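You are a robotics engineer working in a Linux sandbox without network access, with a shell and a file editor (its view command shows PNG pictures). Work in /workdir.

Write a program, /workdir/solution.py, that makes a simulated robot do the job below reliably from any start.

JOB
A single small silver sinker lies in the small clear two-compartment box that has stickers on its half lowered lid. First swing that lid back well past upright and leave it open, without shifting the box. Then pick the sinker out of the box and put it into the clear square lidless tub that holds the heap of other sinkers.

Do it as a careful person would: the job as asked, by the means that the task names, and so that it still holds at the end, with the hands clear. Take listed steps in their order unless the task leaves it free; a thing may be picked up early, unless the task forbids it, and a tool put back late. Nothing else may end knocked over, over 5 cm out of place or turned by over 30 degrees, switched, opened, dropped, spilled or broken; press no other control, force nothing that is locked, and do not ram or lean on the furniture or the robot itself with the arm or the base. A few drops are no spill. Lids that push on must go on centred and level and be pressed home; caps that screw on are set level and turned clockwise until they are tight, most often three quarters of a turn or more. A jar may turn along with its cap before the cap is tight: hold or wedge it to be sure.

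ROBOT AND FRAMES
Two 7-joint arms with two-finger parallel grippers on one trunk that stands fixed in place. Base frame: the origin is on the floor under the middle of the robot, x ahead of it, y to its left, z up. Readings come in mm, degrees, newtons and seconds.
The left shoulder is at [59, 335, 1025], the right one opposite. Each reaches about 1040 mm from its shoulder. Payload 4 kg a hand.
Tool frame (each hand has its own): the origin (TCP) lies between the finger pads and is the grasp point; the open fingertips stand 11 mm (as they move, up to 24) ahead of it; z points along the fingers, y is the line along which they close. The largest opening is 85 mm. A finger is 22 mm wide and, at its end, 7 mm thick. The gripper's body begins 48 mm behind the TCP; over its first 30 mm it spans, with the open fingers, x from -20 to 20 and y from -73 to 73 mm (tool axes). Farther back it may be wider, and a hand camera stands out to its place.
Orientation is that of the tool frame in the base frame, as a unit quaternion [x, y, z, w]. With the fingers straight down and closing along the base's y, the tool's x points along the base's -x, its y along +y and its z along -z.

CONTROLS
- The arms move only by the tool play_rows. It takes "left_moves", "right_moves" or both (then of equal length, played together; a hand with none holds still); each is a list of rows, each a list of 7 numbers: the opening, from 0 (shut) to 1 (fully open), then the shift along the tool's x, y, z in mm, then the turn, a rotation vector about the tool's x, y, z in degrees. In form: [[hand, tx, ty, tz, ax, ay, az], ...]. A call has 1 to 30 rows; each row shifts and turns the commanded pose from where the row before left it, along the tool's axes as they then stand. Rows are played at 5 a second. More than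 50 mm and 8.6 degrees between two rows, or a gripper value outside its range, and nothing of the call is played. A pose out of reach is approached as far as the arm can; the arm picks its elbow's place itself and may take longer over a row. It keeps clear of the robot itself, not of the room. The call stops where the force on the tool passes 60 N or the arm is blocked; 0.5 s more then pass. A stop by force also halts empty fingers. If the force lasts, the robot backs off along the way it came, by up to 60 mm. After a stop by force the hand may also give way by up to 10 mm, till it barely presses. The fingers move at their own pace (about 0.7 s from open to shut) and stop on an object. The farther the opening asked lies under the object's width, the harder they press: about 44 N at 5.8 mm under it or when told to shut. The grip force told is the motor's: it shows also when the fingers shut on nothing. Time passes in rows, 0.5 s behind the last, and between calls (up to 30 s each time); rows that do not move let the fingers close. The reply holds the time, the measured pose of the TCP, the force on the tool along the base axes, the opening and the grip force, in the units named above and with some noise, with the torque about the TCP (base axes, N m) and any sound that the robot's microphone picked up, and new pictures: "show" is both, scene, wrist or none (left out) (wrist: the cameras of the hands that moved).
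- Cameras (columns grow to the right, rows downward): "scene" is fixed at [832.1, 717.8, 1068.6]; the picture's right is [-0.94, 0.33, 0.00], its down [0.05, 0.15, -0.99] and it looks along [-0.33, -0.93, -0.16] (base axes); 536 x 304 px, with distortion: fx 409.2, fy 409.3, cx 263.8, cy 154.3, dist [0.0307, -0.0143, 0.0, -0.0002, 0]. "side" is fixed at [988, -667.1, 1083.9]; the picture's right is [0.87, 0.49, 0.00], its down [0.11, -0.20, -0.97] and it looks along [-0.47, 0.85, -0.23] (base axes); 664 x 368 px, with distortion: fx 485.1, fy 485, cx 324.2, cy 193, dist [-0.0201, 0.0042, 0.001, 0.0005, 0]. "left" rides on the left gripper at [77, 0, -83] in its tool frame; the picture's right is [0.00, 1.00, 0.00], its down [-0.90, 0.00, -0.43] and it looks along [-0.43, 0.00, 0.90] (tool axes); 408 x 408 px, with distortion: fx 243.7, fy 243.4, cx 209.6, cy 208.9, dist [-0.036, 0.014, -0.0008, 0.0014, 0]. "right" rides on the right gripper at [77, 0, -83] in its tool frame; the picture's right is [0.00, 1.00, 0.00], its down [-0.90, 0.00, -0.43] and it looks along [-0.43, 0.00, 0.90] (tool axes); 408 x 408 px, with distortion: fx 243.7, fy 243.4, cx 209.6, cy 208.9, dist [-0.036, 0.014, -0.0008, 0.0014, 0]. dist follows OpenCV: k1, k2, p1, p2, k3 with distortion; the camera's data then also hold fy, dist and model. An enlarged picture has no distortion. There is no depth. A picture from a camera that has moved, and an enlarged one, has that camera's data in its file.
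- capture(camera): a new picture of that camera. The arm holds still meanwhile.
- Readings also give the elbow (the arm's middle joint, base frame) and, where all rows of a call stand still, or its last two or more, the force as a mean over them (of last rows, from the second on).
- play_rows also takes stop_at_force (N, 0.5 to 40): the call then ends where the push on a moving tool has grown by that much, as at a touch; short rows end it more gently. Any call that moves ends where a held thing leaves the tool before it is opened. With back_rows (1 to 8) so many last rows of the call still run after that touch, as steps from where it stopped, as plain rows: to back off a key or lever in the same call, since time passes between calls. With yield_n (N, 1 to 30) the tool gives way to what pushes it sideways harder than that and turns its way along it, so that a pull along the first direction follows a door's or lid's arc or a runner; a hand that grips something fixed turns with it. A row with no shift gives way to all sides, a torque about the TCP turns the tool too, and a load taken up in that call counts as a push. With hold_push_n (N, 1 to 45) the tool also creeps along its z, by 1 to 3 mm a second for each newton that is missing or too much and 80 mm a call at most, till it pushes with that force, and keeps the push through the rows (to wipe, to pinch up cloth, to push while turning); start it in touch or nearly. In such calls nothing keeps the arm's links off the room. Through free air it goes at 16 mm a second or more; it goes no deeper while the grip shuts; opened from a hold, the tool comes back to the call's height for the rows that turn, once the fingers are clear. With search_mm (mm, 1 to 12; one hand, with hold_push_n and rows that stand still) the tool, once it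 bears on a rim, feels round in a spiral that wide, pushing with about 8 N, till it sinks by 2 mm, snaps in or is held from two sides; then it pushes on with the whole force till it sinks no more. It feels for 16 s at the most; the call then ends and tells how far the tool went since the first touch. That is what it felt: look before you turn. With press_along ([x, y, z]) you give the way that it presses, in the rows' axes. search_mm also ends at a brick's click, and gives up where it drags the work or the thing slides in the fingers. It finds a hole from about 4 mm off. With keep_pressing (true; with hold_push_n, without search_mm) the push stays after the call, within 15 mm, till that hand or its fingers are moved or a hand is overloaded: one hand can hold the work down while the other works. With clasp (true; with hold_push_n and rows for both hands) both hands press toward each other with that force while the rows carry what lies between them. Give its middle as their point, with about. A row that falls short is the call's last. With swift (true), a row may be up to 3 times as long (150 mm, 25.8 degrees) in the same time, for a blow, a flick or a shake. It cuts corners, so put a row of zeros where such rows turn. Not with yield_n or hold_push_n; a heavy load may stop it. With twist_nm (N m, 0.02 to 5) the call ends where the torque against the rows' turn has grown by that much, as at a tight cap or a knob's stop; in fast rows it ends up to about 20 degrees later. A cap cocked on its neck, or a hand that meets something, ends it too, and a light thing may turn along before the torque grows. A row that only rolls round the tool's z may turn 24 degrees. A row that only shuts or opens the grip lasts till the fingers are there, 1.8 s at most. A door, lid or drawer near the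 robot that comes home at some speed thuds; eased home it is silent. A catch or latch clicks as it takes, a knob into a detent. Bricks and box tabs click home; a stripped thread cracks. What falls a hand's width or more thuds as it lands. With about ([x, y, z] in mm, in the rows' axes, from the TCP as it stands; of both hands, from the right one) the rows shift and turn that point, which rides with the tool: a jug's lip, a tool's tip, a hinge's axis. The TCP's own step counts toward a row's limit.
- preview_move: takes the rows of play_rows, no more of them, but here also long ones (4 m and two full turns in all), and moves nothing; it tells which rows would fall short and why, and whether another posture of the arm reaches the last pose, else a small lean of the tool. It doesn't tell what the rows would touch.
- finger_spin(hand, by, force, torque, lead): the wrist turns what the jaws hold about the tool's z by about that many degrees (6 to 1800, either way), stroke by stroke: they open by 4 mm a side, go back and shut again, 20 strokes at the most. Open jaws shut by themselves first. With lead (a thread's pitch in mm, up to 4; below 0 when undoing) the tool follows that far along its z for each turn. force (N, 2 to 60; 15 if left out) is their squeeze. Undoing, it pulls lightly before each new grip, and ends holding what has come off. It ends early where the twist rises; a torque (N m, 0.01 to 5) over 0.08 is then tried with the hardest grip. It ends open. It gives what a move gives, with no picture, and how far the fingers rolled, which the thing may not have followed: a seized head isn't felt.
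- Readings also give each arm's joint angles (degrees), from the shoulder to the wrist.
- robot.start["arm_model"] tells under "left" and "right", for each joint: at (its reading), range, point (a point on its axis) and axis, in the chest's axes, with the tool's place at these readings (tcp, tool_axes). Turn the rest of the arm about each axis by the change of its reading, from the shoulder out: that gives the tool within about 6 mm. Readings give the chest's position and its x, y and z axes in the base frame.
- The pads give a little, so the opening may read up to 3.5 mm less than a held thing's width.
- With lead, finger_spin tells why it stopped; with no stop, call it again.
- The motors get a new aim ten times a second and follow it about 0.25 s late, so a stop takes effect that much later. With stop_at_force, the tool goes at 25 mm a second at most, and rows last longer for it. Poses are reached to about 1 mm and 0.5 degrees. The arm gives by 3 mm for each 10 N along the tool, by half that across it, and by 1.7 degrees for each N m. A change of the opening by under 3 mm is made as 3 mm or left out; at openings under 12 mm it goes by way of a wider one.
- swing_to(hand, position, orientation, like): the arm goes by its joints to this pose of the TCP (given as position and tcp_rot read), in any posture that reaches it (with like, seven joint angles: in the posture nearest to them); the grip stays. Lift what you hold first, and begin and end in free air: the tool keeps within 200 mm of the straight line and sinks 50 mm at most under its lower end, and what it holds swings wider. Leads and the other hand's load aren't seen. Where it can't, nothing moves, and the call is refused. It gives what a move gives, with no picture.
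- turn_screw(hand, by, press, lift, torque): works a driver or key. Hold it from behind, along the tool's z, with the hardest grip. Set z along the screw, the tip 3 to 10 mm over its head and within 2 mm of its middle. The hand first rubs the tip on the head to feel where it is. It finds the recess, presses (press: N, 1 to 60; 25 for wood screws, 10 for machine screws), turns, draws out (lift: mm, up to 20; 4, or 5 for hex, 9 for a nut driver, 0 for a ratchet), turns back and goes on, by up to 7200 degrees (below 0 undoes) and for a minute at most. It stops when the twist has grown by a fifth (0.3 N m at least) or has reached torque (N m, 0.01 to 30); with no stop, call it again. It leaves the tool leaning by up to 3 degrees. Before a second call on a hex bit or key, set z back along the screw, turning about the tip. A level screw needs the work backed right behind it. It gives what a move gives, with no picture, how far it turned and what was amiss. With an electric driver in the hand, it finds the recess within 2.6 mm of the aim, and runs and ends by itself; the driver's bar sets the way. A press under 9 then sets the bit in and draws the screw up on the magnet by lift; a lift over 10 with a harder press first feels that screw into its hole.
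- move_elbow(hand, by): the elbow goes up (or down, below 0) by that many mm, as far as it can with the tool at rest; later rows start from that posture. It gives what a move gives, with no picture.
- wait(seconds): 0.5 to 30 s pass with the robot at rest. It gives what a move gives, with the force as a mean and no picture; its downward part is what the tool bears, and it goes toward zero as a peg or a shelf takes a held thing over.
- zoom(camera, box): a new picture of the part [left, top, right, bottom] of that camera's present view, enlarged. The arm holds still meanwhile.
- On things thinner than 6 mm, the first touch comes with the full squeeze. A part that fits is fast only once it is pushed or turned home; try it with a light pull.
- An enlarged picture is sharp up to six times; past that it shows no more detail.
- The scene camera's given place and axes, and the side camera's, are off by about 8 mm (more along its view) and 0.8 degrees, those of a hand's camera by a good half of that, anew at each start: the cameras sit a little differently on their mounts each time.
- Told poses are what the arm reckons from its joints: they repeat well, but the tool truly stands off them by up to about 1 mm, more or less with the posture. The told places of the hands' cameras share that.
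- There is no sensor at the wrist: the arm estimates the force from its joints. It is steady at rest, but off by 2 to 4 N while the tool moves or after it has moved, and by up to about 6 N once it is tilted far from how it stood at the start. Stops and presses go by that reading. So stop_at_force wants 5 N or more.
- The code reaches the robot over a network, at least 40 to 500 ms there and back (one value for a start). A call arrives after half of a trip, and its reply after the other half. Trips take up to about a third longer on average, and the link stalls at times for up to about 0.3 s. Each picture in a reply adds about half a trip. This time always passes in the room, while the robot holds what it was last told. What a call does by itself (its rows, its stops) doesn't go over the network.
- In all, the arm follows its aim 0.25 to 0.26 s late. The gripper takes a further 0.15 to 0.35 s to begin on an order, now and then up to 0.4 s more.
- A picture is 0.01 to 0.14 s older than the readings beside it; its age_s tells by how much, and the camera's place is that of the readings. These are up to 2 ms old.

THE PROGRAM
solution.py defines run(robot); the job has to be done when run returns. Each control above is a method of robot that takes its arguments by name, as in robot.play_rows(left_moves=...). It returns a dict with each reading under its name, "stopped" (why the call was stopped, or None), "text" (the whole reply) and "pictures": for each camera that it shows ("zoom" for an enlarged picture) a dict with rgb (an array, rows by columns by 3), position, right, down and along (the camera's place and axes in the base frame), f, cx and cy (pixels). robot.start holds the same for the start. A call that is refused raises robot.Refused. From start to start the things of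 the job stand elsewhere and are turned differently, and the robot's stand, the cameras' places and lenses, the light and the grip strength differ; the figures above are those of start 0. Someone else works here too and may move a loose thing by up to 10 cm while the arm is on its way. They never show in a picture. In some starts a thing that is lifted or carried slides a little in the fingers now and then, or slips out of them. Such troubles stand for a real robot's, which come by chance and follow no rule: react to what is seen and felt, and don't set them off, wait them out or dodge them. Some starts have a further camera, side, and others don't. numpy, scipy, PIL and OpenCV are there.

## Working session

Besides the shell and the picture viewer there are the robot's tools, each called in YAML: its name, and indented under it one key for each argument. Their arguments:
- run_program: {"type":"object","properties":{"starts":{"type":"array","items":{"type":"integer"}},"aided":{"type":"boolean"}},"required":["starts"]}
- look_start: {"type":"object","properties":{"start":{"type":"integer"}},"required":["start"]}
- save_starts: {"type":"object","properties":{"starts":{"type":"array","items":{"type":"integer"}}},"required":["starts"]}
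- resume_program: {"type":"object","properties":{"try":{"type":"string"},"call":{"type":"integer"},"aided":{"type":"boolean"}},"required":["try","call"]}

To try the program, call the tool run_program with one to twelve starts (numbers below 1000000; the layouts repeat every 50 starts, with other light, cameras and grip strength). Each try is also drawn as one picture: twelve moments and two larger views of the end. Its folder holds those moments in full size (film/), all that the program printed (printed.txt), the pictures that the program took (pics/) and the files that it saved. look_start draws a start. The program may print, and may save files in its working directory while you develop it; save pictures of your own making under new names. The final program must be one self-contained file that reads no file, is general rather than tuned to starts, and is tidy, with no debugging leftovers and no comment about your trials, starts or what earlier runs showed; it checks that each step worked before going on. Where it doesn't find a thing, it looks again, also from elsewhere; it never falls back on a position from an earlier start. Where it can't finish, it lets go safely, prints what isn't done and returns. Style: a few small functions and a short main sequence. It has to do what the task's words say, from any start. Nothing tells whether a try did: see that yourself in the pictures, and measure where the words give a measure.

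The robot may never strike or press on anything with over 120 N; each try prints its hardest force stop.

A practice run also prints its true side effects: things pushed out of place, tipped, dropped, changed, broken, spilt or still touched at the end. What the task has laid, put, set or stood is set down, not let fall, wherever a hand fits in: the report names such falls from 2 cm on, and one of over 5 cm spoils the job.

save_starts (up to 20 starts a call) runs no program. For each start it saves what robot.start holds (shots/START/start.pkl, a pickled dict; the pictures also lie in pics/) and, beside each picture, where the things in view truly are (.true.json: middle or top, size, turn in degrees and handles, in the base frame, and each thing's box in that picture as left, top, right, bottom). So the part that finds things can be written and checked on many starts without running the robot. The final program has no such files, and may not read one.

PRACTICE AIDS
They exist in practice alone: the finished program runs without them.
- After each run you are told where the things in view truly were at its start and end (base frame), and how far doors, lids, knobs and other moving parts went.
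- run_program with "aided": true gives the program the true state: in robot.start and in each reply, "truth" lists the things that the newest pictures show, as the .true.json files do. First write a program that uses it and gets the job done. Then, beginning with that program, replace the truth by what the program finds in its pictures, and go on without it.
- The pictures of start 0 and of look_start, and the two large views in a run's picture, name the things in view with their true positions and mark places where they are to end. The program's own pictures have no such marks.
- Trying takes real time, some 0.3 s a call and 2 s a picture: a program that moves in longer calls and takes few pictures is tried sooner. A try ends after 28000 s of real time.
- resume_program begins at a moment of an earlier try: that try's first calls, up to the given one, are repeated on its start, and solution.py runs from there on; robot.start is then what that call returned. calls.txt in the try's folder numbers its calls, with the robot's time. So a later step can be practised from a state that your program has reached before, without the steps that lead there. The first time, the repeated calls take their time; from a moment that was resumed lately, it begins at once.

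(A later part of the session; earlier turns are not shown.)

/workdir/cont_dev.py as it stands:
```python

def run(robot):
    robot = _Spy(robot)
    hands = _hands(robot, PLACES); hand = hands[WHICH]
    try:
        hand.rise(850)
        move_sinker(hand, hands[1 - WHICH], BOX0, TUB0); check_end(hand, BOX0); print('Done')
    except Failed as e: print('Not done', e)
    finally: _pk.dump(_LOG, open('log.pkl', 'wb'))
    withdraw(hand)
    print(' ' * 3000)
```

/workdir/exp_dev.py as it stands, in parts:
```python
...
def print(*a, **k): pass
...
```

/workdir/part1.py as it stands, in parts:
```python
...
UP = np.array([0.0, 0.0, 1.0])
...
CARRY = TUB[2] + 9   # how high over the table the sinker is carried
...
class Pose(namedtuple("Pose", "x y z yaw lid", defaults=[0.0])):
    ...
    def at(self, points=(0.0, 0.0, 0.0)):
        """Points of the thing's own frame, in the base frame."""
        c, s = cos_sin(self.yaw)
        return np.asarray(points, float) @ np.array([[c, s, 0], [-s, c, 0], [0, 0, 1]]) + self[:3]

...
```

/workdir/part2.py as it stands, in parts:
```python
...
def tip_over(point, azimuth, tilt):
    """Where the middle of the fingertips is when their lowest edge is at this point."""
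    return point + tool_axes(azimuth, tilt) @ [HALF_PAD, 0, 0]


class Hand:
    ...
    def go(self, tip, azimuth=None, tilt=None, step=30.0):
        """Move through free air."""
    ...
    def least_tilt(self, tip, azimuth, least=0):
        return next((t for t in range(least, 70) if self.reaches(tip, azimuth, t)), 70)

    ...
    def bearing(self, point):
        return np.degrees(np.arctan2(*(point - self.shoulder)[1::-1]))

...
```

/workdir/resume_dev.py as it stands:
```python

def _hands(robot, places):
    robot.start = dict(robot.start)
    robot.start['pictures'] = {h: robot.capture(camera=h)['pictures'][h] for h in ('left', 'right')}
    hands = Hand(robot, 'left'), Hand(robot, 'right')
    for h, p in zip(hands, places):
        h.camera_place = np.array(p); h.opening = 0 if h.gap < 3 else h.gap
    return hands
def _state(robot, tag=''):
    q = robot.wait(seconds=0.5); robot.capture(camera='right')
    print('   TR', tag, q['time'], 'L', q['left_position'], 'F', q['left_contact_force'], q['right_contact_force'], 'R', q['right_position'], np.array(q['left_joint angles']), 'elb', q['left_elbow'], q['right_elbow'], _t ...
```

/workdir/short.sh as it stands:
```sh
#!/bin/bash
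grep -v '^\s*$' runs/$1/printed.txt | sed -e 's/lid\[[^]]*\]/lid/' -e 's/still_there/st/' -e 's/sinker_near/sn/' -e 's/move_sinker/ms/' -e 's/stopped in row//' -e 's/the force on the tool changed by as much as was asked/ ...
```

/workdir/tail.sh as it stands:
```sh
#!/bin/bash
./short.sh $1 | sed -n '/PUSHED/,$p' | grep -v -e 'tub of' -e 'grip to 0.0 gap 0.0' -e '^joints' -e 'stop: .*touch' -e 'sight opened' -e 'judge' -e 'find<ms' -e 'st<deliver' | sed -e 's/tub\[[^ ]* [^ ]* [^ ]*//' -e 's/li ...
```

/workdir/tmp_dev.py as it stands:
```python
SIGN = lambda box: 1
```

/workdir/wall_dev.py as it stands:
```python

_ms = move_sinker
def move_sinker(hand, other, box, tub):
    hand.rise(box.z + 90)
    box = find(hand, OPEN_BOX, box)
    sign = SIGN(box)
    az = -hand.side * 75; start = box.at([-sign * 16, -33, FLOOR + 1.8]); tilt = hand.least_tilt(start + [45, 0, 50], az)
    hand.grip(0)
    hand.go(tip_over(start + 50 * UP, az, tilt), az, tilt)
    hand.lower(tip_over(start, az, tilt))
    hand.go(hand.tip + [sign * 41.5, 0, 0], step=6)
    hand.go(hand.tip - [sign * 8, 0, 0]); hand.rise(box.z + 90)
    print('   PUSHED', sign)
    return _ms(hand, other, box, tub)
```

```bash
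cd /workdir && sed -i 's/else h.gap$/else min(h.gap, 85)/' resume_dev.py && (cat part1.py part2.py devlog.py resume_dev.py cont_dev.py; echo "PLACES=[[77.2, 2.4, -85.9], [75.7, 2.1, -82.1]]; WHICH=0; BOX0=Pose(801,119.9,761,0.7,159); TUB0=Pose(788.8,-73.3,762.1,176.7)") > solution.py
```

```text
(no output)
```

resume_program:
  try: "021_start161"
  call: 31
  aided: true

```text
start 161: the program ran to its end; ended at 160 s after 40 calls; force stops 0; side effects: none; picture: runs/029_start161/film.png
truly, at the start (base frame, mm): labelled sorting box lid middle [817.0, 120.0, 826.0], turned to 44.9 degrees (shut 0.0, open 182.0); spare sinker middle [800.0, 87.0, 767.0], turned -90.0 degrees; sinker tub middle [789.0, -73.0, 778.0], turned -3.0 degrees; sinker middle [745.0, -67.0, 767.0], turned -126.0 degrees; sinker middle [754.0, -82.0, 767.0], turned 179.0 degrees; sinker middle [765.0, -112.0, 767.0], turned -78.0 degrees; sinker middle [765.0, -96.0, 767.0], turned 64.0 degrees; sinker middle [746.0, -48.0, 767.0], turned -115.0 degrees; sinker middle [756.0, -59.0, 767.0], turned -43.0 degrees; sinker middle [777.0, -115.0, 767.0], turned -129.0 degrees; sinker middle [776.0, -102.0, 767.0], turned 26.0 degrees; sinker middle [767.0, -73.0, 767.0], turned -61.0 degrees; sinker middle [784.0, -123.0, 767.0], turned 26.0 degrees; sinker middle [776.0, -88.0, 767.0], turned 118.0 degrees; sinker middle [758.0, -37.0, 767.0], turned -130.0 degrees; sinker middle [765.0, -47.0, 767.0], turned -107.0 degrees
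truly, at the end (base frame, mm): labelled sorting box lid middle [889.0, 121.0, 804.0], turned to 155.6 degrees (shut 0.0, open 182.0); spare sinker middle [793.0, -74.0, 767.0], turned -107.0 degrees; sinker tub middle [789.0, -73.0, 778.0], turned -3.0 degrees
truly, parts that move: labelled sorting box lid turns from 0 (shut) to 182 (open) degrees: 44.9 at the start, 44.8 to 155.6 on the way, 155.6 at the end
```

```bash
cd /workdir && ./short.sh 029_start161 | sed -e 's/tub\[[^ ]* [^ ]* [^ ]*//' | cut -c1-170 | head -70
```

```text
  #0 l find<ms<run t=100.8 edge [720.3 -31.6 892.3] az -29 tilt 25 gap 0.0 | lid/155.5 sinker[764, 88, 767]/-89.0 
      sight tub of (0.63, [790.1 -74.1 763.2 177.    0. ])
  #1 l find<ms<run t=105.6 edge [727.1 144.  889.5] az -17 tilt 25 gap 0.0 | lid/155.5 sinker[764, 88, 767]/-89.0  box[800, 121, 775]/-89.0
      sight opened (0.69, [802.1 119.5 762.8   0.9 159. ])
  #2 l find_sinker<ms<run t=110.7 edge [723.3 144.3 884.3] az -16 tilt 25 gap 0.0 | lid/155.5 sinker[764, 88, 767]/-89.0  box[800, 121, 775]/-89.0
      sinker_spots ((0.64, [765.3  86.7 765.8  90.    0. ]), (0.16, [854.9  61.1 765.8  70.    0. ]), (0.16, [858.5  66.7 765.8 100.    0. ]))
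  #3 l sn<find_sinker<ms t=113.6 edge [723.3 144.3 884.3] az -16 tilt 25 gap 0.0 | lid/155.5 sinker[764, 88, 767]/-89.0  box[800, 121, 775]/-89.0
      sinker_spots ((0.67, [765.1  86.5 765.8  90.    0. ]))
      plan_grasp Grasp(0,7,14.0,[ 9.1 -0.   1.3])
      grip to 24.0 gap 24.0 edge [723.3 144.2 884.1]
  #4 l sn<pick t=119.3 edge [762.6  86.1 813.3] az -0 tilt 7 gap 24.0 | lid/155.5 sinker[764, 88, 767]/-89.0  box[800, 121, 775]/-89.0
      sinker_spots ((0.67, [765.7  87.5 765.8  90.    0. ]))
  #5 l sn<pick t=124.0 edge [763.6  88.1 773.9] az -0 tilt 7 gap 24.0 | lid/155.5 sinker[764, 88, 767]/-89.0  box[800, 121, 775]/-89.0
      sinker_spots ((0.68, [765.3  87.5 765.8  90.    0. ]))
      grip to 18.0 gap 18.0 edge [763.7  87.7 768.8]
      stop:  8 (left hand): touch; the c 129.8
      feel_down True off [-0.3 -0.3 -1.8] at [763.2  87.2 764. ]
      grip to 0.0 gap 14.4 edge [763.3  86.9 764.2]
      pick True
  #6 l st<deliver<ms t=138.5 edge [790.3 -74.5 809.2] az -29 tilt 23 gap 14.4 | lid/155.6 sinker[790, -75, 812]/-118.0 
      judge (0.37, 0.62, [790.  -73.3 762.2 177.1   0. ])
  #7 l st<deliver<ms t=142.8 edge [790.1 -73.5 774.3] az -29 tilt 23 gap 14.4 | lid/155.6 sinker[790, -74, 777]/-118.0 
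      judge (0.35, 0.64, [790.  -73.4 762.3 176.9   0. ])
      grip to 20.0 gap 20.4 edge [790.1 -73.5 774.3]
      grip to 0.0 gap 0.0 edge [790.3 -73.5 850.4]
  #8 l find<check_end<run t=153.2 edge [726.2 144.5 889.3] az -16 tilt 25 gap 0.0 | lid/155.6 sinker[793, -74, 767]/-107.0  box[799, 120, 775]/-90.0
      sight opened (0.68, [800.8 119.1 762.8   0.4 159. ])
Done
```

```bash
cd /workdir && cat part1.py part2.py devlog.py wall_dev.py tmp_dev.py > solution.py
```

```text
(no output)
```

run_program:
  starts: [124,109,161]
  aided: true

```text
start 124: the program ran to its end; ended at 239 s after 121 calls; force stops 0; side effects: none; picture: runs/030_start124/film.png
truly, at the start (base frame, mm): labelled sorting box lid middle [767.0, 70.0, 826.0], turned to 44.9 degrees (shut 0.0, open 182.0); sinker tub middle [734.0, -236.0, 778.0], turned -52.0 degrees; sinker middle [689.0, -244.0, 767.0], turned -126.0 degrees; sinker middle [692.0, -226.0, 767.0], turned -127.0 degrees; sinker middle [695.0, -255.0, 767.0], turned -178.0 degrees; sinker middle [693.0, -265.0, 767.0], turned -23.0 degrees; sinker middle [701.0, -233.0, 767.0], turned 16.0 degrees; sinker middle [704.0, -216.0, 767.0], turned 130.0 degrees; sinker middle [704.0, -245.0, 767.0], turned -23.0 degrees; sinker middle [709.0, -199.0, 767.0], turned -175.0 degrees
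truly, at the end (base frame, mm): labelled sorting box lid middle [840.0, 70.0, 804.0], turned to 155.8 degrees (shut 0.0, open 182.0); spare sinker middle [738.0, -231.0, 767.0], turned 131.0 degrees; sinker tub middle [734.0, -236.0, 778.0], turned -52.0 degrees; sinker middle [693.0, -265.0, 767.0], turned -23.0 degrees; sinker middle [689.0, -244.0, 767.0], turned -126.0 degrees; sinker middle [695.0, -255.0, 767.0], turned -178.0 degrees; sinker middle [705.0, -267.0, 767.0], turned 100.0 degrees; sinker middle [709.0, -279.0, 767.0], turned 30.0 degrees; sinker middle [692.0, -226.0, 767.0], turned -127.0 degrees; sinker middle [704.0, -245.0, 767.0], turned -23.0 degrees; sinker middle [701.0, -233.0, 767.0], turned 16.0 degrees; sinker middle [711.0, -258.0, 767.0], turned 123.0 degrees; sinker middle [724.0, -278.0, 767.0], turned -69.0 degrees; sinker middle [704.0, -216.0, 767.0], turned 130.0 degrees; sinker middle [714.0, -236.0, 767.0], turned 70.0 degrees; sinker middle [725.0, -259.0, 767.0], turned -55.0 degrees
truly, parts that move: labelled sorting box lid turns from 0 (shut) to 182 (open) degrees: 44.9 at the start, 44.9 to 155.8 on the way, 155.8 at the end

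start 109: the program ran to its end; ended at 312 s after 166 calls; force stops 0; side effects: none; picture: runs/030_start109/film.png
truly, at the start (base frame, mm): labelled sorting box lid middle [817.0, 120.0, 826.0], turned to 44.9 degrees (shut 0.0, open 182.0); spare sinker middle [800.0, 87.0, 767.0], turned -90.0 degrees; sinker tub middle [732.0, -82.0, 778.0], turned 134.0 degrees; sinker middle [696.0, -109.0, 767.0], turned 123.0 degrees; sinker middle [706.0, -117.0, 767.0], turned -156.0 degrees; sinker middle [712.0, -127.0, 767.0], turned 173.0 degrees; sinker middle [706.0, -103.0, 767.0], turned -76.0 degrees; sinker middle [702.0, -89.0, 767.0], turned -13.0 degrees; sinker middle [704.0, -81.0, 767.0], turned -33.0 degrees; sinker middle [721.0, -108.0, 767.0], turned 146.0 degrees; sinker middle [730.0, -129.0, 767.0], turned 6.0 degrees; sinker middle [719.0, -98.0, 767.0], turned -29.0 degrees; sinker middle [732.0, -118.0, 767.0], turned 30.0 degrees; sinker middle [710.0, -72.0, 767.0], turned -61.0 degrees; sinker middle [723.0, -88.0, 767.0], turned 119.0 degrees; sinker middle [746.0, -130.0, 767.0], turned 22.0 degrees
truly, at the end (base frame, mm): labelled sorting box lid middle [890.0, 123.0, 801.0], turned to 159.3 degrees (shut 0.0, open 182.0); spare sinker middle [726.0, -85.0, 767.0], turned -59.0 degrees; sinker tub middle [732.0, -82.0, 778.0], turned 134.0 degrees; sinker middle [712.0, -127.0, 767.0], turned 173.0 degrees; sinker middle [696.0, -109.0, 767.0], turned 123.0 degrees; sinker middle [706.0, -117.0, 767.0], turned -156.0 degrees; sinker middle [706.0, -103.0, 767.0], turned -76.0 degrees; sinker middle [730.0, -129.0, 767.0], turned 6.0 degrees; sinker middle [702.0, -89.0, 767.0], turned -13.0 degrees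; sinker middle [721.0, -108.0, 767.0], turned 146.0 degrees; sinker middle [732.0, -118.0, 767.0], turned 30.0 degrees; sinker middle [719.0, -98.0, 767.0], turned -29.0 degrees; sinker middle [746.0, -130.0, 767.0], turned 22.0 degrees; sinker middle [704.0, -81.0, 767.0], turned -33.0 degrees; sinker middle [720.0, -89.0, 767.0], turned 121.0 degrees
truly, parts that move: labelled sorting box lid turns from 0 (shut) to 182 (open) degrees: 44.9 at the start, 44.9 to 159.3 on the way, 159.3 at the end

start 161: the program ran to its end; ended at 429 s after 208 calls; force stops 0; side effects: none; picture: runs/030_start161/film.png
truly, at the start (base frame, mm): labelled sorting box lid middle [817.0, 120.0, 826.0], turned to 44.9 degrees (shut 0.0, open 182.0); spare sinker middle [800.0, 87.0, 767.0], turned -90.0 degrees; sinker tub middle [789.0, -73.0, 778.0], turned -3.0 degrees; sinker middle [745.0, -67.0, 767.0], turned -126.0 degrees; sinker middle [754.0, -82.0, 767.0], turned 179.0 degrees; sinker middle [765.0, -112.0, 767.0], turned -78.0 degrees; sinker middle [765.0, -96.0, 767.0], turned 64.0 degrees; sinker middle [746.0, -48.0, 767.0], turned -115.0 degrees; sinker middle [756.0, -59.0, 767.0], turned -43.0 degrees; sinker middle [777.0, -115.0, 767.0], turned -129.0 degrees; sinker middle [776.0, -102.0, 767.0], turned 26.0 degrees; sinker middle [767.0, -73.0, 767.0], turned -61.0 degrees; sinker middle [784.0, -123.0, 767.0], turned 26.0 degrees; sinker middle [776.0, -88.0, 767.0], turned 118.0 degrees; sinker middle [758.0, -37.0, 767.0], turned -130.0 degrees; sinker middle [765.0, -47.0, 767.0], turned -107.0 degrees
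truly, at the end (base frame, mm): labelled sorting box lid middle [890.0, 127.0, 803.0], turned to 157.5 degrees (shut 0.0, open 182.0); spare sinker middle [795.0, -70.0, 767.0], turned -20.0 degrees; sinker tub middle [789.0, -73.0, 778.0], turned -3.0 degrees
truly, parts that move: labelled sorting box lid turns from 0 (shut) to 182 (open) degrees: 44.9 at the start, 44.8 to 157.5 on the way, 157.5 at the end
```

```bash
cd /workdir && for r in 124 109 161; do echo "=== $r"; ./tail.sh 030_start$r | head -50; done
```

```text
=== 124
   PUSHED 1
  #9 r find_sinker<ms<move_sinker t=111.5 edge [679.2  32.4 891. ] az 31 tilt 25 gap 0.0 | sinker[781, 36, 767]/-95.0  box[749, 70, 775]/-91.0
      sinker_spots ((0.34, [779.9  36.6 764.5  80.    0. ]), (0.14, [712.7   7.8 764.5   0.    0. ]))
  #10 r sn<find_sinker<ms t=113.7 edge [679.2  32.4 891. ] az 31 tilt 25 gap 0.0 | sinker[781, 36, 767]/-95.0  box[749, 70, 775]/-91.0
      sinker_spots ((0.62, [779.3  36.4 764.5  80.    0. ]))
      plan_grasp None
  #11 l sn<roll_out<ms t=122.8 edge [704.7  63.2 867.2] az -23 tilt 25 gap 0.0 | sinker[781, 36, 767]/-95.0  box[749, 70, 775]/-91.0
      sinker_spots ((0.62, [778.7  38.6 764.5  80.    0. ]))
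      plan_roll (0, 13, [779.5  32.8 771.6], [-22.1  -0.2  -2.5])
      feel_down True off [ 0.3 -0.9 -2.6] at [769.1  31.9 766.6]
  #14 r find_sinker<ms<move_sinker t=153.0 edge [679.6  32.3 891. ] az 31 tilt 25 gap 0.0 | sinker[778, 37, 767]/-93.0  box[750, 70, 775]/-90.0
      sinker_spots ((0.33, [775.6  36.8 764.4  90.    0. ]), (0.14, [713.2   7.6 764.4   0.    0. ]))
  #15 r sn<find_sinker<ms t=155.6 edge [679.5  32.3 890.9] az 31 tilt 25 gap 0.0 | sinker[778, 37, 767]/-93.0  box[750, 70, 775]/-90.0
      sinker_spots ((0.58, [775.4  36.6 764.4  90.    0. ]))
      plan_grasp None
  #16 l sn<roll_out<ms t=165.0 edge [702.8  64.4 867.7] az -22 tilt 25 gap 0.0 | sinker[778, 37, 767]/-93.0  box[750, 70, 775]/-90.0
      sinker_spots ((0.60, [775.2  39.2 764.4  80.    0. ]))
      plan_roll (-40, 11, [775.3  40.9 771.2], [-23.7  -1.   -1.7])
      feel_down True off [-0.1 -0.5 -2.6] at [766.9  47.4 766.4]
  #19 r find_sinker<ms<move_sinker t=195.1 edge [679.2  33.1 890.8] az 31 tilt 25 gap 0.0 | sinker[767, 37, 767]/-87.0  box[750, 70, 775]/-90.0
      sinker_spots ((0.37, [765.   37.5 764.6  90.    0. ]), (0.15, [712.2   8.3 764.6 170.    0. ]))
  #20 r sn<find_sinker<ms t=197.6 edge [679.1  33.1 890.7] az 31 tilt 25 gap 0.0 | sinker[767, 37, 767]/-87.0  box[750, 70, 775]/-90.0
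      sinker_spots ((0.56, [764.8  37.7 764.6  90.    0. ]))
      plan_grasp Grasp(80,26,7.3,[-0.8  9.9  4.8])
      grip to 17.3 gap 16.8 edge [679.1  33.1 890.7]
  #21 r sn<pick t=202.6 edge [763.4  37.8 812.6] az 80 tilt 26 gap 16.8 | sinker[767, 37, 767]/-87.0  box[750, 70, 775]/-90.0
      sinker_spots ((0.68, [767.   35.9 764.6  90.    0. ]))
  #22 r sn<pick t=206.9 edge [764.1  35.9 773.4] az 80 tilt 26 gap 16.8 | sinker[767, 37, 767]/-87.0  box[750, 70, 775]/-90.0
      sinker_spots ((0.59, [767.   36.3 764.6  90.    0. ]))
      grip to 11.3 gap 10.8 edge [764.5  36.4 767.7]
      feel_down True off [ 0.3  1.  -0.1] at [764.8  37.5 764.5]
      grip to 0.0 gap 7.6 edge [764.7  37.4 764.6]
      pick True
      grip to 20.0 gap 20.5 edge [ 732.8 -235.3  774.1]
  #25 r find<check_end<run t=232.3 edge [683.8  37.5 894.1] az 30 tilt 25 gap 0.0 | sinker[738, -231, 767]/131.0  box[750, 70, 775]/-90.0
Done: the lid is open and the sinker is in the tub.
=== 109
   PUSHED 1
  #9 l find_sinker<ms<move_sinker t=113.9 edge [723.3 149.  875.5] az -16 tilt 25 gap 0.0 | sinker[838, 88, 767]/-91.0  box[799, 120, 775]/-90.0
      sinker_spots ((0.57, [834.9  88.9 762.   90.    0. ]), (0.16, [841.3  56.9 762.  170.    0. ]), (0.14, [849.7  61.7 762.   70.    0. ]))
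  #10 l sn<find_sinker<ms t=116.4 edge [723.3 149.  875.5] az -16 tilt 25 gap 0.0 | sinker[838, 88, 767]/-91.0  box[799, 120, 775]/-90.0
      sinker_spots ((0.66, [834.7  88.7 762.   90.    0. ]))
      plan_grasp None
  #11 l sn<roll_out<ms t=120.9 edge [764.8 116.5 855.9] az -18 tilt 25 gap 0.0 | sinker[838, 88, 767]/-91.0  box[799, 120, 775]/-90.0
      sinker_spots ((0.62, [835.3  88.9 762.   90.    0. ]))
      plan_roll (0, 19, [831.6  82.8 767.5], [-12.1  -0.1  -2. ])
      feel_down True off [-0.1 -0.4 -1.4] at [821.   82.4 762.5]
  #14 l find_sinker<ms<move_sinker t=151.4 edge [720.1 148.4 875.7] az -16 tilt 25 gap 0.0 | sinker[834, 88, 767]/-90.0  box[795, 120, 775]/-90.0
      sinker_spots ((0.55, [831.   88.8 762.   90.    0. ]), (0.15, [843.4 122.  762.   20.    0. ]), (0.14, [843.  116.8 762.   30.    0. ]))
  #15 l sn<find_sinker<ms t=153.8 edge [720.1 148.4 875.8] az -16 tilt 25 gap 0.0 | sinker[834, 88, 767]/-90.0  box[795, 120, 775]/-90.0
      sinker_spots ((0.68, [830.8  89.  762.   90.    0. ]))
      plan_grasp None
  #16 l sn<roll_out<ms t=158.9 edge [759.9 117.1 856.8] az -18 tilt 25 gap 0.0 | sinker[834, 88, 767]/-90.0  box[795, 120, 775]/-90.0
      sinker_spots ((0.60, [831.8  89.2 762.   90.    0. ]))
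      plan_roll (-10, 17, [827.   83.9 767.7], [-12.4  -0.2  -1.8])
      feel_down True off [ 0.5 -0.1 -1.2] at [817.1  85.6 763.4]
  #19 l find_sinker<ms<move_sinker t=191.1 edge [720.3 146.7 875.3] az -16 tilt 25 gap 0.0 | sinker[833, 88, 767]/-90.0  box[797, 119, 775]/-89.0
      sinker_spots ((0.59, [830.2  89.4 762.1  90.    0. ]), (0.16, [839.8  59.  762.1 140.    0. ]), (0.15, [847.8  62.2 762.1  70.    0. ]))
  #20 l sn<find_sinker<ms t=193.6 edge [720.3 146.7 875.3] az -16 tilt 25 gap 0.0 | sinker[833, 88, 767]/-90.0  box[797, 119, 775]/-89.0
      sinker_spots ((0.58, [829.6  89.6 762.1  90.    0. ]))
      plan_grasp None
  #21 l sn<roll_out<ms t=197.9 edge [759.5 117.9 855.9] az -17 tilt 25 gap 0.0 | sinker[833, 88, 767]/-90.0  box[797, 119, 775]/-89.0
      sinker_spots ((0.59, [830.6  89.4 762.1  90.    0. ]))
      plan_roll (0, 18, [829.6  83.4 768.6], [-18.1  -0.9  -2.8])
      feel_down True off [ 0.5 -0.9 -1.2] at [819.6  82.4 764. ]
  #24 l find_sinker<ms<move_sinker t=228.2 edge [719.7 146.9 876.1] az -16 tilt 25 gap 0.0 | sinker[829, 88, 767]/-92.0  box[796, 119, 775]/-88.0
      sinker_spots ((0.50, [826.   89.2 762.1  90.    0. ]), (0.16, [839.6  56.8 762.1 170.    0. ]), (0.14, [847.2  62.4 762.1  70.    0. ]))
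  #25 l sn<find_sinker<ms t=230.9 edge [719.7 146.9 876.2] az -16 tilt 25 gap 0.0 | sinker[829, 88, 767]/-92.0  box[796, 119, 775]/-88.0
      sinker_spots ((0.65, [825.8  89.  762.1  90.    0. ]))
      plan_grasp None
  #26 l sn<roll_out<ms t=235.2 edge [755.7 117.4 856.1] az -18 tilt 25 gap 0.0 | sinker[829, 88, 767]/-92.0  box[796, 119, 775]/-88.0
      sinker_spots ((0.58, [826.8  89.6 762.1  90.    0. ]))
      plan_roll (0, 17, [829.7  83.5 769.8], [-22.9  -1.8  -3.3])
      feel_down True off [ 0.5 -0.8 -1. ] at [819.7  82.7 765.5]
  #29 l find_sinker<ms<move_sinker t=266.8 edge [722.9 146.4 875.8] az -16 tilt 25 gap 0.0 | sinker[821, 88, 767]/-88.0  box[798, 118, 775]/-87.0
      sinker_spots ((0.59, [818.3  89.5 762.3  90.    0. ]), (0.14, [843.9  57.5 762.3 170.    0. ]))
  #30 l sn<find_sinker<ms t=269.5 edge [722.8 146.4 875.7] az -16 tilt 25 gap 0.0 | sinker[821, 88, 767]/-88.0  box[798, 118, 775]/-87.0
      sinker_spots ((0.64, [817.7  89.3 762.3  90.    0. ]))
      plan_grasp Grasp(0,16,14.0,[10.3 -0.   3. ])
      grip to 24.0 gap 24.1 edge [722.8 146.4 875.7]
  #31 l sn<pick t=275.2 edge [817.6  91.1 811.7] az -0 tilt 16 gap 24.1 | sinker[821, 88, 767]/-88.0  box[798, 118, 775]/-87.0
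      sinker_spots ((0.65, [819.5  88.7 762.3  90.    0. ]))
  #32 l sn<pick t=280.0 edge [819.6  88.6 768.9] az -0 tilt 16 gap 24.1 | sinker[819, 88, 767]/-88.0  box[799, 118, 775]/-87.0
      sinker_spots ((0.70, [817.9  88.3 762.3  90.    0. ]))
      grip to 18.0 gap 17.8 edge [817.9  88.  765.4]
      feel_down True off [-0.2  0.2 -0.8] at [817.4  88.4 761.5]
      grip to 0.0 gap 14.3 edge [817.4  88.2 761.6]
=== 161
   PUSHED 1
  #9 l find_sinker<ms<move_sinker t=124.3 edge [722.1 144.6 884.1] az -16 tilt 25 gap 0.0 | sinker[838, 88, 767]/-89.0  box[799, 120, 775]/-89.0
      sinker_spots ((0.63, [838.2  86.8 765.5  90.    0. ]), (0.15, [857.   95.6 765.5  90.    0. ]), (0.15, [853.4  60.8 765.5  70.    0. ]))
  #10 l sn<find_sinker<ms t=127.5 edge [722.1 144.5 884.1] az -16 tilt 25 gap 0.0 | sinker[838, 88, 767]/-89.0  box[799, 120, 775]/-89.0
      sinker_spots ((0.66, [838.4  87.  765.5  90.    0. ]))
      plan_grasp None
  #11 l sn<roll_out<ms t=133.6 edge [764.5 113.8 864.4] az -17 tilt 25 gap 0.0 | sinker[838, 88, 767]/-89.0  box[799, 120, 775]/-89.0
      sinker_spots ((0.66, [838.6  87.2 765.5  90.    0. ]))
      plan_roll (0, 19, [834.8  81.1 771. ], [-12.1  -0.2  -2. ])
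      feel_down True off [ 0.7 -0.2 -2.3] at [825.1  81.  765.1]
  #14 l find_sinker<ms<move_sinker t=166.6 edge [718.9 144.5 883.8] az -16 tilt 25 gap 0.0 | sinker[834, 88, 767]/-90.0  box[795, 120, 775]/-88.0
      sinker_spots ((0.66, [834.9  87.1 765.7  90.    0. ]), (0.16, [850.5  61.5 765.7  70.    0. ]), (0.16, [850.9  67.9 765.7  80.    0. ]))
  #15 l sn<find_sinker<ms t=169.5 edge [718.8 144.5 883.9] az -16 tilt 25 gap 0.0 | sinker[834, 88, 767]/-90.0  box[795, 120, 775]/-88.0
      sinker_spots ((0.69, [834.7  87.3 765.7  90.    0. ]))
      plan_grasp None
  #16 l sn<roll_out<ms t=175.1 edge [760.4 113.3 864.3] az -18 tilt 25 gap 0.0 | sinker[834, 88, 767]/-90.0  box[795, 120, 775]/-88.0
      sinker_spots ((0.64, [834.9  87.5 765.7  90.    0. ]))
      plan_roll (0, 19, [831.1  81.3 771.2], [-12.1  -0.5  -2. ])
      feel_down True off [ 0.7  0.6 -2.2] at [821.4  81.9 765.4]
  #19 l find_sinker<ms<move_sinker t=209.0 edge [718.3 143.7 885. ] az -16 tilt 25 gap 0.0 | sinker[830, 88, 767]/-88.0  box[795, 119, 775]/-87.0
      sinker_spots ((0.62, [830.1  87.3 766.   90.    0. ]), (0.18, [850.5  68.1 766.   80.    0. ]), (0.17, [852.1  97.7 766.   90.    0. ]))
  #20 l sn<find_sinker<ms t=212.1 edge [718.3 143.7 885. ] az -16 tilt 25 gap 0.0 | sinker[830, 88, 767]/-88.0  box[795, 119, 775]/-87.0
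      sinker_spots ((0.67, [830.3  87.5 766.   90.    0. ]))
      plan_grasp None
  #21 l sn<roll_out<ms t=218.2 edge [756.5 113.3 865.5] az -18 tilt 25 gap 0.0 | sinker[830, 88, 767]/-88.0  box[795, 119, 775]/-87.0
      sinker_spots ((0.64, [830.5  87.7 766.   90.    0. ]))
      plan_roll (0, 18, [830.5  81.7 772.8], [-20.1  -1.3  -3.1])
      feel_down True off [ 1.2 -1.1 -2.6] at [821.2  80.5 766.6]
  #24 l find_sinker<ms<move_sinker t=255.1 edge [719.1 145.  884.3] az -16 tilt 25 gap 0.0 | sinker[828, 89, 767]/-96.0  box[796, 119, 775]/-86.0
      sinker_spots ((0.58, [828.9  88.3 765.7  80.    0. ]), (0.17, [853.7  97.9 765.7  90.    0. ]), (0.15, [844.5  56.7 765.7 160.    0. ]))
  #25 l sn<find_sinker<ms t=258.2 edge [719.1 145.  884.3] az -16 tilt 25 gap 0.0 | sinker[828, 89, 767]/-96.0  box[796, 119, 775]/-86.0
      sinker_spots ((0.62, [828.7  88.1 765.7  80.    0. ]))
      plan_grasp None
  #26 l sn<roll_out<ms t=263.6 edge [755.  114.1 864.5] az -18 tilt 25 gap 0.0 | sinker[828, 89, 767]/-96.0  box[796, 119, 775]/-86.0
      sinker_spots ((0.61, [828.9  87.9 765.7  80.    0. ]))
      plan_roll (-10, 17, [830.   83.6 773.1], [-22.9  -2.8  -3.2])
      feel_down True off [ 1.5 -0.9 -1.3] at [821.2  84.6 768.5]
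  #29 l find_sinker<ms<move_sinker t=298.6 edge [719.4 143.6 883.8] az -16 tilt 25 gap 0.0 | sinker[819, 90, 767]/-88.0  box[796, 119, 775]/-86.0
      sinker_spots ((0.65, [819.8  89.3 765.8  90.    0. ]), (0.16, [855.4  98.1 765.8  90.    0. ]), (0.16, [765.8  54.9 765.8  30.    0. ]))
  #30 l sn<find_sinker<ms t=301.9 edge [719.4 143.6 883.8] az -16 tilt 25 gap 0.0 | sinker[819, 90, 767]/-88.0  box[796, 119, 775]/-86.0
      sinker_spots ((0.64, [819.6  89.5 765.8  90.    0. ]))
      plan_grasp Grasp(0,16,14.0,[10.3 -0.   3. ])
      grip to 24.0 gap 24.0 edge [719.4 143.6 883.8]
  #31 l sn<pick t=307.8 edge [819.1  89.1 814.2] az -0 tilt 16 gap 24.0 | sinker[819, 90, 767]/-88.0  box[796, 119, 775]/-86.0
      sinker_spots ((0.66, [820.2  90.5 765.8  90.    0. ]))
  #32 l sn<pick t=313.0 edge [819.9  90.3 774.5] az -0 tilt 16 gap 24.0 | sinker[831, 91, 767]/-88.0  box[798, 119, 775]/-85.0
      sinker_spots ()
      pick False
  #35 l find_sinker<ms<move_sinker t=331.1 edge [721.  144.3 884.3] az -16 tilt 25 gap 24.0 | sinker[831, 91, 767]/-88.0  box[798, 119, 775]/-85.0
      sinker_spots ((0.61, [831.8  89.7 765.6  90.    0. ]), (0.17, [859.   69.7 765.6 100.    0. ]), (0.16, [856.2  98.9 765.6  90.    0. ]))
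```

```bash
cd /workdir && ./tail.sh 030_start161 | tail -n +50 | grep -v sinker_spots | cut -c1-150
```

```text
  #36 l sn<find_sinker<ms t=334.1 edge [721.  144.3 884.4] az -16 tilt 25 gap 24.0 | sinker[831, 91, 767]/-88.0  box[798, 119, 775]/-85.0
      plan_grasp None
  #37 l sn<roll_out<ms t=340.1 edge [757.7 115.2 864.2] az -17 tilt 25 gap 0.0 | sinker[831, 91, 767]/-88.0  box[798, 119, 775]/-85.0
      plan_roll (-10, 17, [832.7  86.4 773. ], [-22.8  -3.9  -3.2])
      feel_down True off [ 1.1 -0.9 -1.7] at [823.5  87.4 768. ]
  #40 l find_sinker<ms<move_sinker t=375.8 edge [721.  143.5 884.4] az -16 tilt 25 gap 0.0 | sinker[822, 90, 767]/-84.0  box[798, 119, 775]/-85.0
  #41 l sn<find_sinker<ms t=379.0 edge [721.  143.5 884.5] az -16 tilt 25 gap 0.0 | sinker[822, 90, 767]/-84.0  box[798, 119, 775]/-85.0
      plan_grasp Grasp(-70,27,7.3,[ 0.9 -9.8  5. ])
      grip to 17.3 gap 16.8 edge [721.3 143.2 884.3]
  #42 l sn<pick t=386.1 edge [819.5  88.2 814.2] az -70 tilt 27 gap 16.8 | sinker[822, 90, 767]/-84.0  box[798, 119, 775]/-85.0
  #43 l sn<pick t=391.4 edge [820.1  89.2 773.6] az -70 tilt 27 gap 16.8 | sinker[823, 90, 767]/-83.0  box[799, 118, 775]/-84.0
      grip to 11.3 gap 10.8 edge [821.7  89.6 768.4]
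      feel_down True off [ 0.4  0.5 -1.7] at [822.1  90.6 763.9]
      grip to 0.0 gap 7.6 edge [822.   90.3 764.2]
      pick True
      grip to 20.0 gap 20.4 edge [789.8 -73.1 774.1]
  #46 l find<check_end<run t=420.2 edge [726.1 142.8 888.4] az -16 tilt 25 gap 0.0 | sinker[795, -70, 767]/-20.0  box[800, 118, 775]/-84.0
Done: the lid is open and the sinker is in the tub.
```

```bash
cd /workdir && cat > slip_dev.py <<'EOF'

_dv = deliver; _n = [0]
def deliver(hand, tub):
    if _n[0] < 1:
        _n[0] += 1
        rng = np.random.default_rng(int(abs(hand.robot.start['left_position'][0]) * 10) + SEED)
        f = rng.uniform(*RANGE)
        azimuth, over = hand.bearing(tub.at()), tub.at(CARRY * UP)
        tilt = hand.least_tilt(over + 20 * UP, azimuth, 20)
        a, b = np.r_[hand.tip, hand.azimuth, hand.tilt], np.r_[tip_over(over, azimuth, tilt), azimuth, tilt]
        p = a + f * (b - a)
        hand.go(p[:3], *p[3:], step=15)
        print('   PUSHED: slip at', round(f, 2), hand.edge)
        hand.robot.play_rows(**{hand.name + '_moves': [[(hand.gap + 6) / 85, 0, 0, 0, 0, 0, 0]] * 2})
    return _dv(hand, tub)
SEED = 0; RANGE = (0.1, 0.75)
EOF
cat part1.py part2.py devlog.py slip_dev.py > solution.py
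```

```text
(no output)
```

run_program:
  starts: [201,203,206,212,215,224]
  aided: true

```text
start 201: the program ran to its end; ended at 141 s after 66 calls; force stops 0; side effects: none; picture: runs/031_start201/film.png
truly, at the start (base frame, mm): labelled sorting box lid middle [717.0, 120.0, 826.0], turned to 44.9 degrees (shut 0.0, open 182.0); spare sinker middle [700.0, 87.0, 767.0], turned -90.0 degrees; sinker tub middle [679.0, -234.0, 778.0], turned 12.0 degrees; sinker middle [631.0, -220.0, 767.0], turned -100.0 degrees; sinker middle [640.0, -207.0, 767.0], turned -116.0 degrees; sinker middle [635.0, -239.0, 767.0], turned -112.0 degrees; sinker middle [644.0, -229.0, 767.0], turned -28.0 degrees; sinker middle [649.0, -215.0, 767.0], turned -93.0 degrees; sinker middle [652.0, -193.0, 767.0], turned 51.0 degrees; sinker middle [645.0, -243.0, 767.0], turned -159.0 degrees; sinker middle [648.0, -252.0, 767.0], turned -166.0 degrees; sinker middle [663.0, -193.0, 767.0], turned 82.0 degrees; sinker middle [663.0, -211.0, 767.0], turned 24.0 degrees; sinker middle [658.0, -239.0, 767.0], turned -47.0 degrees; sinker middle [651.0, -268.0, 767.0], turned -64.0 degrees; sinker middle [665.0, -228.0, 767.0], turned -87.0 degrees
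truly, at the end (base frame, mm): labelled sorting box lid middle [790.0, 119.0, 803.0], turned to 157.5 degrees (shut 0.0, open 182.0); spare sinker middle [555.0, -248.0, 764.0], turned -36.0 degrees; sinker tub middle [679.0, -234.0, 778.0], turned 12.0 degrees; sinker middle [635.0, -239.0, 767.0], turned -112.0 degrees; sinker middle [651.0, -268.0, 767.0], turned -64.0 degrees; sinker middle [648.0, -252.0, 767.0], turned -166.0 degrees; sinker middle [631.0, -220.0, 767.0], turned -100.0 degrees; sinker middle [645.0, -243.0, 767.0], turned -159.0 degrees; sinker middle [644.0, -229.0, 767.0], turned -28.0 degrees; sinker middle [666.0, -278.0, 767.0], turned -63.0 degrees; sinker middle [662.0, -262.0, 767.0], turned 79.0 degrees; sinker middle [658.0, -239.0, 767.0], turned -47.0 degrees; sinker middle [640.0, -207.0, 767.0], turned -116.0 degrees; sinker middle [674.0, -266.0, 767.0], turned 40.0 degrees; sinker middle [649.0, -215.0, 767.0], turned -93.0 degrees; sinker middle [678.0, -277.0, 767.0], turned -115.0 degrees
truly, parts that move: labelled sorting box lid turns from 0 (shut) to 182 (open) degrees: 44.9 at the start, 44.9 to 157.5 on the way, 157.5 at the end; pliers handle turns from 0 (shut) to 28 (open) degrees: 0 at the start, 0 to 0 on the way, 0 at the end

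start 203: the program ran to its end; ended at 123 s after 66 calls; force stops 0; side effects: spare sinker was let fall 4 cm into its place; picture: runs/031_start203/film.png
truly, at the start (base frame, mm): labelled sorting box lid middle [817.0, 20.0, 826.0], turned to 44.9 degrees (shut 0.0, open 182.0); sinker tub middle [821.0, -143.0, 778.0], turned -169.0 degrees
truly, at the end (base frame, mm): labelled sorting box lid middle [889.0, 20.0, 804.0], turned to 156.1 degrees (shut 0.0, open 182.0); spare sinker middle [801.0, -91.0, 767.0], turned -19.0 degrees; sinker tub middle [821.0, -143.0, 778.0], turned -169.0 degrees
truly, parts that move: labelled sorting box lid turns from 0 (shut) to 182 (open) degrees: 44.9 at the start, 44.9 to 156.1 on the way, 156.1 at the end

start 206: the program ran to its end; ended at 139 s after 66 calls; force stops 0; side effects: spare sinker was let fall 5 cm into its place; picture: runs/031_start206/film.png
truly, at the start (base frame, mm): labelled sorting box lid middle [767.0, 70.0, 826.0], turned to 44.9 degrees (shut 0.0, open 182.0); sinker tub middle [660.0, -324.0, 778.0], turned -152.0 degrees; sinker middle [622.0, -292.0, 767.0], turned -70.0 degrees; sinker middle [638.0, -278.0, 767.0], turned -123.0 degrees; sinker middle [621.0, -306.0, 767.0], turned -169.0 degrees; sinker middle [635.0, -290.0, 767.0], turned 0.0 degrees; sinker middle [623.0, -318.0, 767.0], turned 9.0 degrees; sinker middle [649.0, -282.0, 767.0], turned 82.0 degrees; sinker middle [643.0, -298.0, 767.0], turned 22.0 degrees; sinker middle [639.0, -311.0, 767.0], turned -156.0 degrees; sinker middle [660.0, -278.0, 767.0], turned 133.0 degrees; sinker middle [656.0, -292.0, 767.0], turned -123.0 degrees; sinker middle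 [635.0, -325.0, 767.0], turned 16.0 degrees; sinker middle [632.0, -337.0, 767.0], turned -170.0 degrees; sinker middle [648.0, -319.0, 767.0], turned -61.0 degrees; sinker middle [669.0, -292.0, 767.0], turned -85.0 degrees
truly, at the end (base frame, mm): labelled sorting box lid middle [841.0, 69.0, 803.0], turned to 156.8 degrees (shut 0.0, open 182.0); spare sinker middle [698.0, -122.0, 764.0], turned 45.0 degrees; sinker tub middle [660.0, -324.0, 778.0], turned -152.0 degrees; sinker middle [621.0, -306.0, 767.0], turned -169.0 degrees; sinker middle [623.0, -318.0, 767.0], turned 9.0 degrees; sinker middle [622.0, -292.0, 767.0], turned -70.0 degrees; sinker middle [632.0, -337.0, 767.0], turned -170.0 degrees; sinker middle [635.0, -325.0, 767.0], turned 16.0 degrees; sinker middle [635.0, -290.0, 767.0], turned 0.0 degrees; sinker middle [639.0, -311.0, 767.0], turned -156.0 degrees; sinker middle [644.0, -342.0, 767.0], turned 13.0 degrees; sinker middle [643.0, -298.0, 767.0], turned 22.0 degrees; sinker middle [638.0, -278.0, 767.0], turned -123.0 degrees; sinker middle [648.0, -319.0, 767.0], turned -61.0 degrees; sinker middle [651.0, -350.0, 767.0], turned 41.0 degrees; sinker middle [649.0, -282.0, 767.0], turned 82.0 degrees
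truly, parts that move: labelled sorting box lid turns from 0 (shut) to 182 (open) degrees: 44.9 at the start, 44.9 to 156.8 on the way, 156.8 at the end; pliers handle turns from 0 (shut) to 28 (open) degrees: 0 at the start, 0 to 0 on the way, 0 at the end

start 212: the program ran to its end; ended at 141 s after 67 calls; force stops 0; side effects: spare sinker on the floor; picture: runs/031_start212/film.png
truly, at the start (base frame, mm): labelled sorting box lid middle [767.0, 70.0, 826.0], turned to 44.9 degrees (shut 0.0, open 182.0); spare sinker middle [750.0, 37.0, 767.0], turned -90.0 degrees; sinker tub middle [706.0, -222.0, 778.0], turned 91.0 degrees; sinker middle [661.0, -218.0, 767.0], turned 80.0 degrees; sinker middle [663.0, -231.0, 767.0], turned 162.0 degrees; sinker middle [661.0, -242.0, 767.0], turned 130.0 degrees; labelled sorting box middle [749.0, 70.0, 775.0], turned -90.0 degrees; sinker middle [673.0, -220.0, 767.0], turned -118.0 degrees; sinker middle [679.0, -207.0, 767.0], turned -56.0 degrees; sinker middle [673.0, -256.0, 767.0], turned -36.0 degrees; sinker middle [680.0, -234.0, 767.0], turned 104.0 degrees; sinker middle [687.0, -202.0, 767.0], turned -76.0 degrees; sinker middle [686.0, -226.0, 767.0], turned -71.0 degrees; sinker middle [682.0, -248.0, 767.0], turned -13.0 degrees; sinker middle [697.0, -199.0, 767.0], turned -103.0 degrees; sinker middle [695.0, -221.0, 767.0], turned 77.0 degrees
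truly, at the end (base frame, mm): labelled sorting box lid middle [839.0, 70.0, 803.0], turned to 157.6 degrees (shut 0.0, open 182.0); spare sinker middle [-376.0, 1148.0, 4.0], turned 170.0 degrees; sinker tub middle [706.0, -222.0, 778.0], turned 91.0 degrees; sinker middle [661.0, -242.0, 767.0], turned 130.0 degrees; sinker middle [673.0, -256.0, 767.0], turned -36.0 degrees; sinker middle [663.0, -231.0, 767.0], turned 162.0 degrees; sinker middle [661.0, -218.0, 767.0], turned 80.0 degrees; sinker middle [684.0, -267.0, 767.0], turned -21.0 degrees; sinker middle [682.0, -248.0, 767.0], turned -13.0 degrees; sinker middle [680.0, -234.0, 767.0], turned 104.0 degrees; sinker middle [673.0, -220.0, 767.0], turned -118.0 degrees; sinker middle [695.0, -256.0, 767.0], turned 52.0 degrees; sinker middle [686.0, -226.0, 767.0], turned -71.0 degrees; sinker middle [704.0, -266.0, 767.0], turned -32.0 degrees; sinker middle [679.0, -207.0, 767.0], turned -56.0 degrees; sinker middle [697.0, -235.0, 767.0], turned -7.0 degrees
truly, parts that move: labelled sorting box lid turns from 0 (shut) to 182 (open) degrees: 44.9 at the start, 44.9 to 157.6 on the way, 157.6 at the end

start 215: the program ran to its end; ended at 130 s after 66 calls; force stops 0; side effects: none; picture: runs/031_start215/film.png
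truly, at the start (base frame, mm): labelled sorting box lid middle [767.0, 70.0, 826.0], turned to 44.9 degrees (shut 0.0, open 182.0); sinker tub middle [740.0, -143.0, 778.0], turned 145.0 degrees; sinker middle [710.0, -177.0, 767.0], turned 133.0 degrees; sinker middle [712.0, -156.0, 767.0], turned -3.0 degrees; sinker middle [713.0, -147.0, 767.0], turned -22.0 degrees; sinker middle [718.0, -168.0, 767.0], turned -65.0 degrees; sinker middle [716.0, -137.0, 767.0], turned -50.0 degrees; sinker middle [721.0, -183.0, 767.0], turned -145.0 degrees; sinker middle [716.0, -124.0, 767.0], turned 127.0 degrees; sinker middle [729.0, -191.0, 767.0], turned -176.0 degrees; sinker middle [730.0, -161.0, 767.0], turned -18.0 degrees; sinker middle [732.0, -151.0, 767.0], turned 130.0 degrees; sinker middle [734.0, -171.0, 767.0], turned 157.0 degrees; sinker middle [728.0, -121.0, 767.0], turned -47.0 degrees; sinker middle [728.0, -108.0, 767.0], turned -54.0 degrees; sinker middle [739.0, -130.0, 767.0], turned -124.0 degrees
truly, at the end (base frame, mm): labelled sorting box lid middle [839.0, 70.0, 804.0], turned to 155.4 degrees (shut 0.0, open 182.0); spare sinker middle [741.0, -40.0, 764.0], turned -111.0 degrees; sinker tub middle [740.0, -143.0, 778.0], turned 145.0 degrees; sinker middle [710.0, -177.0, 767.0], turned 133.0 degrees; sinker middle [721.0, -183.0, 767.0], turned -145.0 degrees; sinker middle [729.0, -191.0, 767.0], turned -176.0 degrees; sinker middle [718.0, -168.0, 767.0], turned -65.0 degrees; sinker middle [712.0, -156.0, 767.0], turned -3.0 degrees; sinker middle [713.0, -147.0, 767.0], turned -22.0 degrees; sinker middle [734.0, -171.0, 767.0], turned 157.0 degrees; sinker middle [747.0, -190.0, 767.0], turned 17.0 degrees; sinker middle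 [730.0, -161.0, 767.0], turned -18.0 degrees; sinker middle [716.0, -137.0, 767.0], turned -50.0 degrees; sinker middle [746.0, -178.0, 767.0], turned 41.0 degrees; sinker middle [732.0, -151.0, 767.0], turned 130.0 degrees; sinker middle [716.0, -124.0, 767.0], turned 127.0 degrees
truly, parts that move: labelled sorting box lid turns from 0 (shut) to 182 (open) degrees: 44.9 at the start, 44.9 to 155.4 on the way, 155.4 at the end

start 224: the program ran to its end; ended at 161 s after 66 calls; force stops 0; side effects: none; picture: runs/031_start224/film.png
truly, at the start (base frame, mm): labelled sorting box lid middle [767.0, 70.0, 826.0], turned to 44.9 degrees (shut 0.0, open 182.0); sinker tub middle [734.0, -236.0, 778.0], turned -52.0 degrees; sinker middle [692.0, -226.0, 767.0], turned -127.0 degrees; sinker middle [689.0, -244.0, 767.0], turned -126.0 degrees; sinker middle [704.0, -216.0, 767.0], turned 130.0 degrees; sinker middle [709.0, -199.0, 767.0], turned -175.0 degrees; sinker middle [701.0, -233.0, 767.0], turned 16.0 degrees; sinker middle [695.0, -255.0, 767.0], turned -178.0 degrees; sinker middle [711.0, -210.0, 767.0], turned 137.0 degrees; sinker middle [693.0, -266.0, 767.0], turned -23.0 degrees; sinker middle [703.0, -246.0, 767.0], turned -23.0 degrees; sinker middle [725.0, -187.0, 767.0], turned -164.0 degrees; sinker middle [723.0, -203.0, 767.0], turned -91.0 degrees; sinker middle [714.0, -236.0, 767.0], turned 70.0 degrees; sinker middle [720.0, -220.0, 767.0], turned -110.0 degrees; sinker middle [705.0, -267.0, 767.0], turned 100.0 degrees
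truly, at the end (base frame, mm): labelled sorting box lid middle [838.0, 70.0, 803.0], turned to 157.2 degrees (shut 0.0, open 182.0); spare sinker middle [740.0, -132.0, 764.0], turned -142.0 degrees; sinker tub middle [734.0, -236.0, 778.0], turned -52.0 degrees; sinker middle [693.0, -266.0, 767.0], turned -23.0 degrees; sinker middle [689.0, -244.0, 767.0], turned -126.0 degrees; sinker middle [695.0, -255.0, 767.0], turned -178.0 degrees; sinker middle [705.0, -267.0, 767.0], turned 100.0 degrees; sinker middle [709.0, -279.0, 767.0], turned 30.0 degrees; sinker middle [692.0, -226.0, 767.0], turned -127.0 degrees; sinker middle [703.0, -246.0, 767.0], turned -23.0 degrees; sinker middle [701.0, -233.0, 767.0], turned 16.0 degrees; sinker middle [711.0, -258.0, 767.0], turned 123.0 degrees; sinker middle [724.0, -278.0, 767.0], turned -69.0 degrees; sinker middle [704.0, -216.0, 767.0], turned 130.0 degrees; sinker middle [714.0, -236.0, 767.0], turned 70.0 degrees; sinker middle [725.0, -259.0, 767.0], turned -55.0 degrees
truly, parts that move: labelled sorting box lid turns from 0 (shut) to 182 (open) degrees: 44.9 at the start, 44.9 to 157.2 on the way, 157.2 at the end
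```

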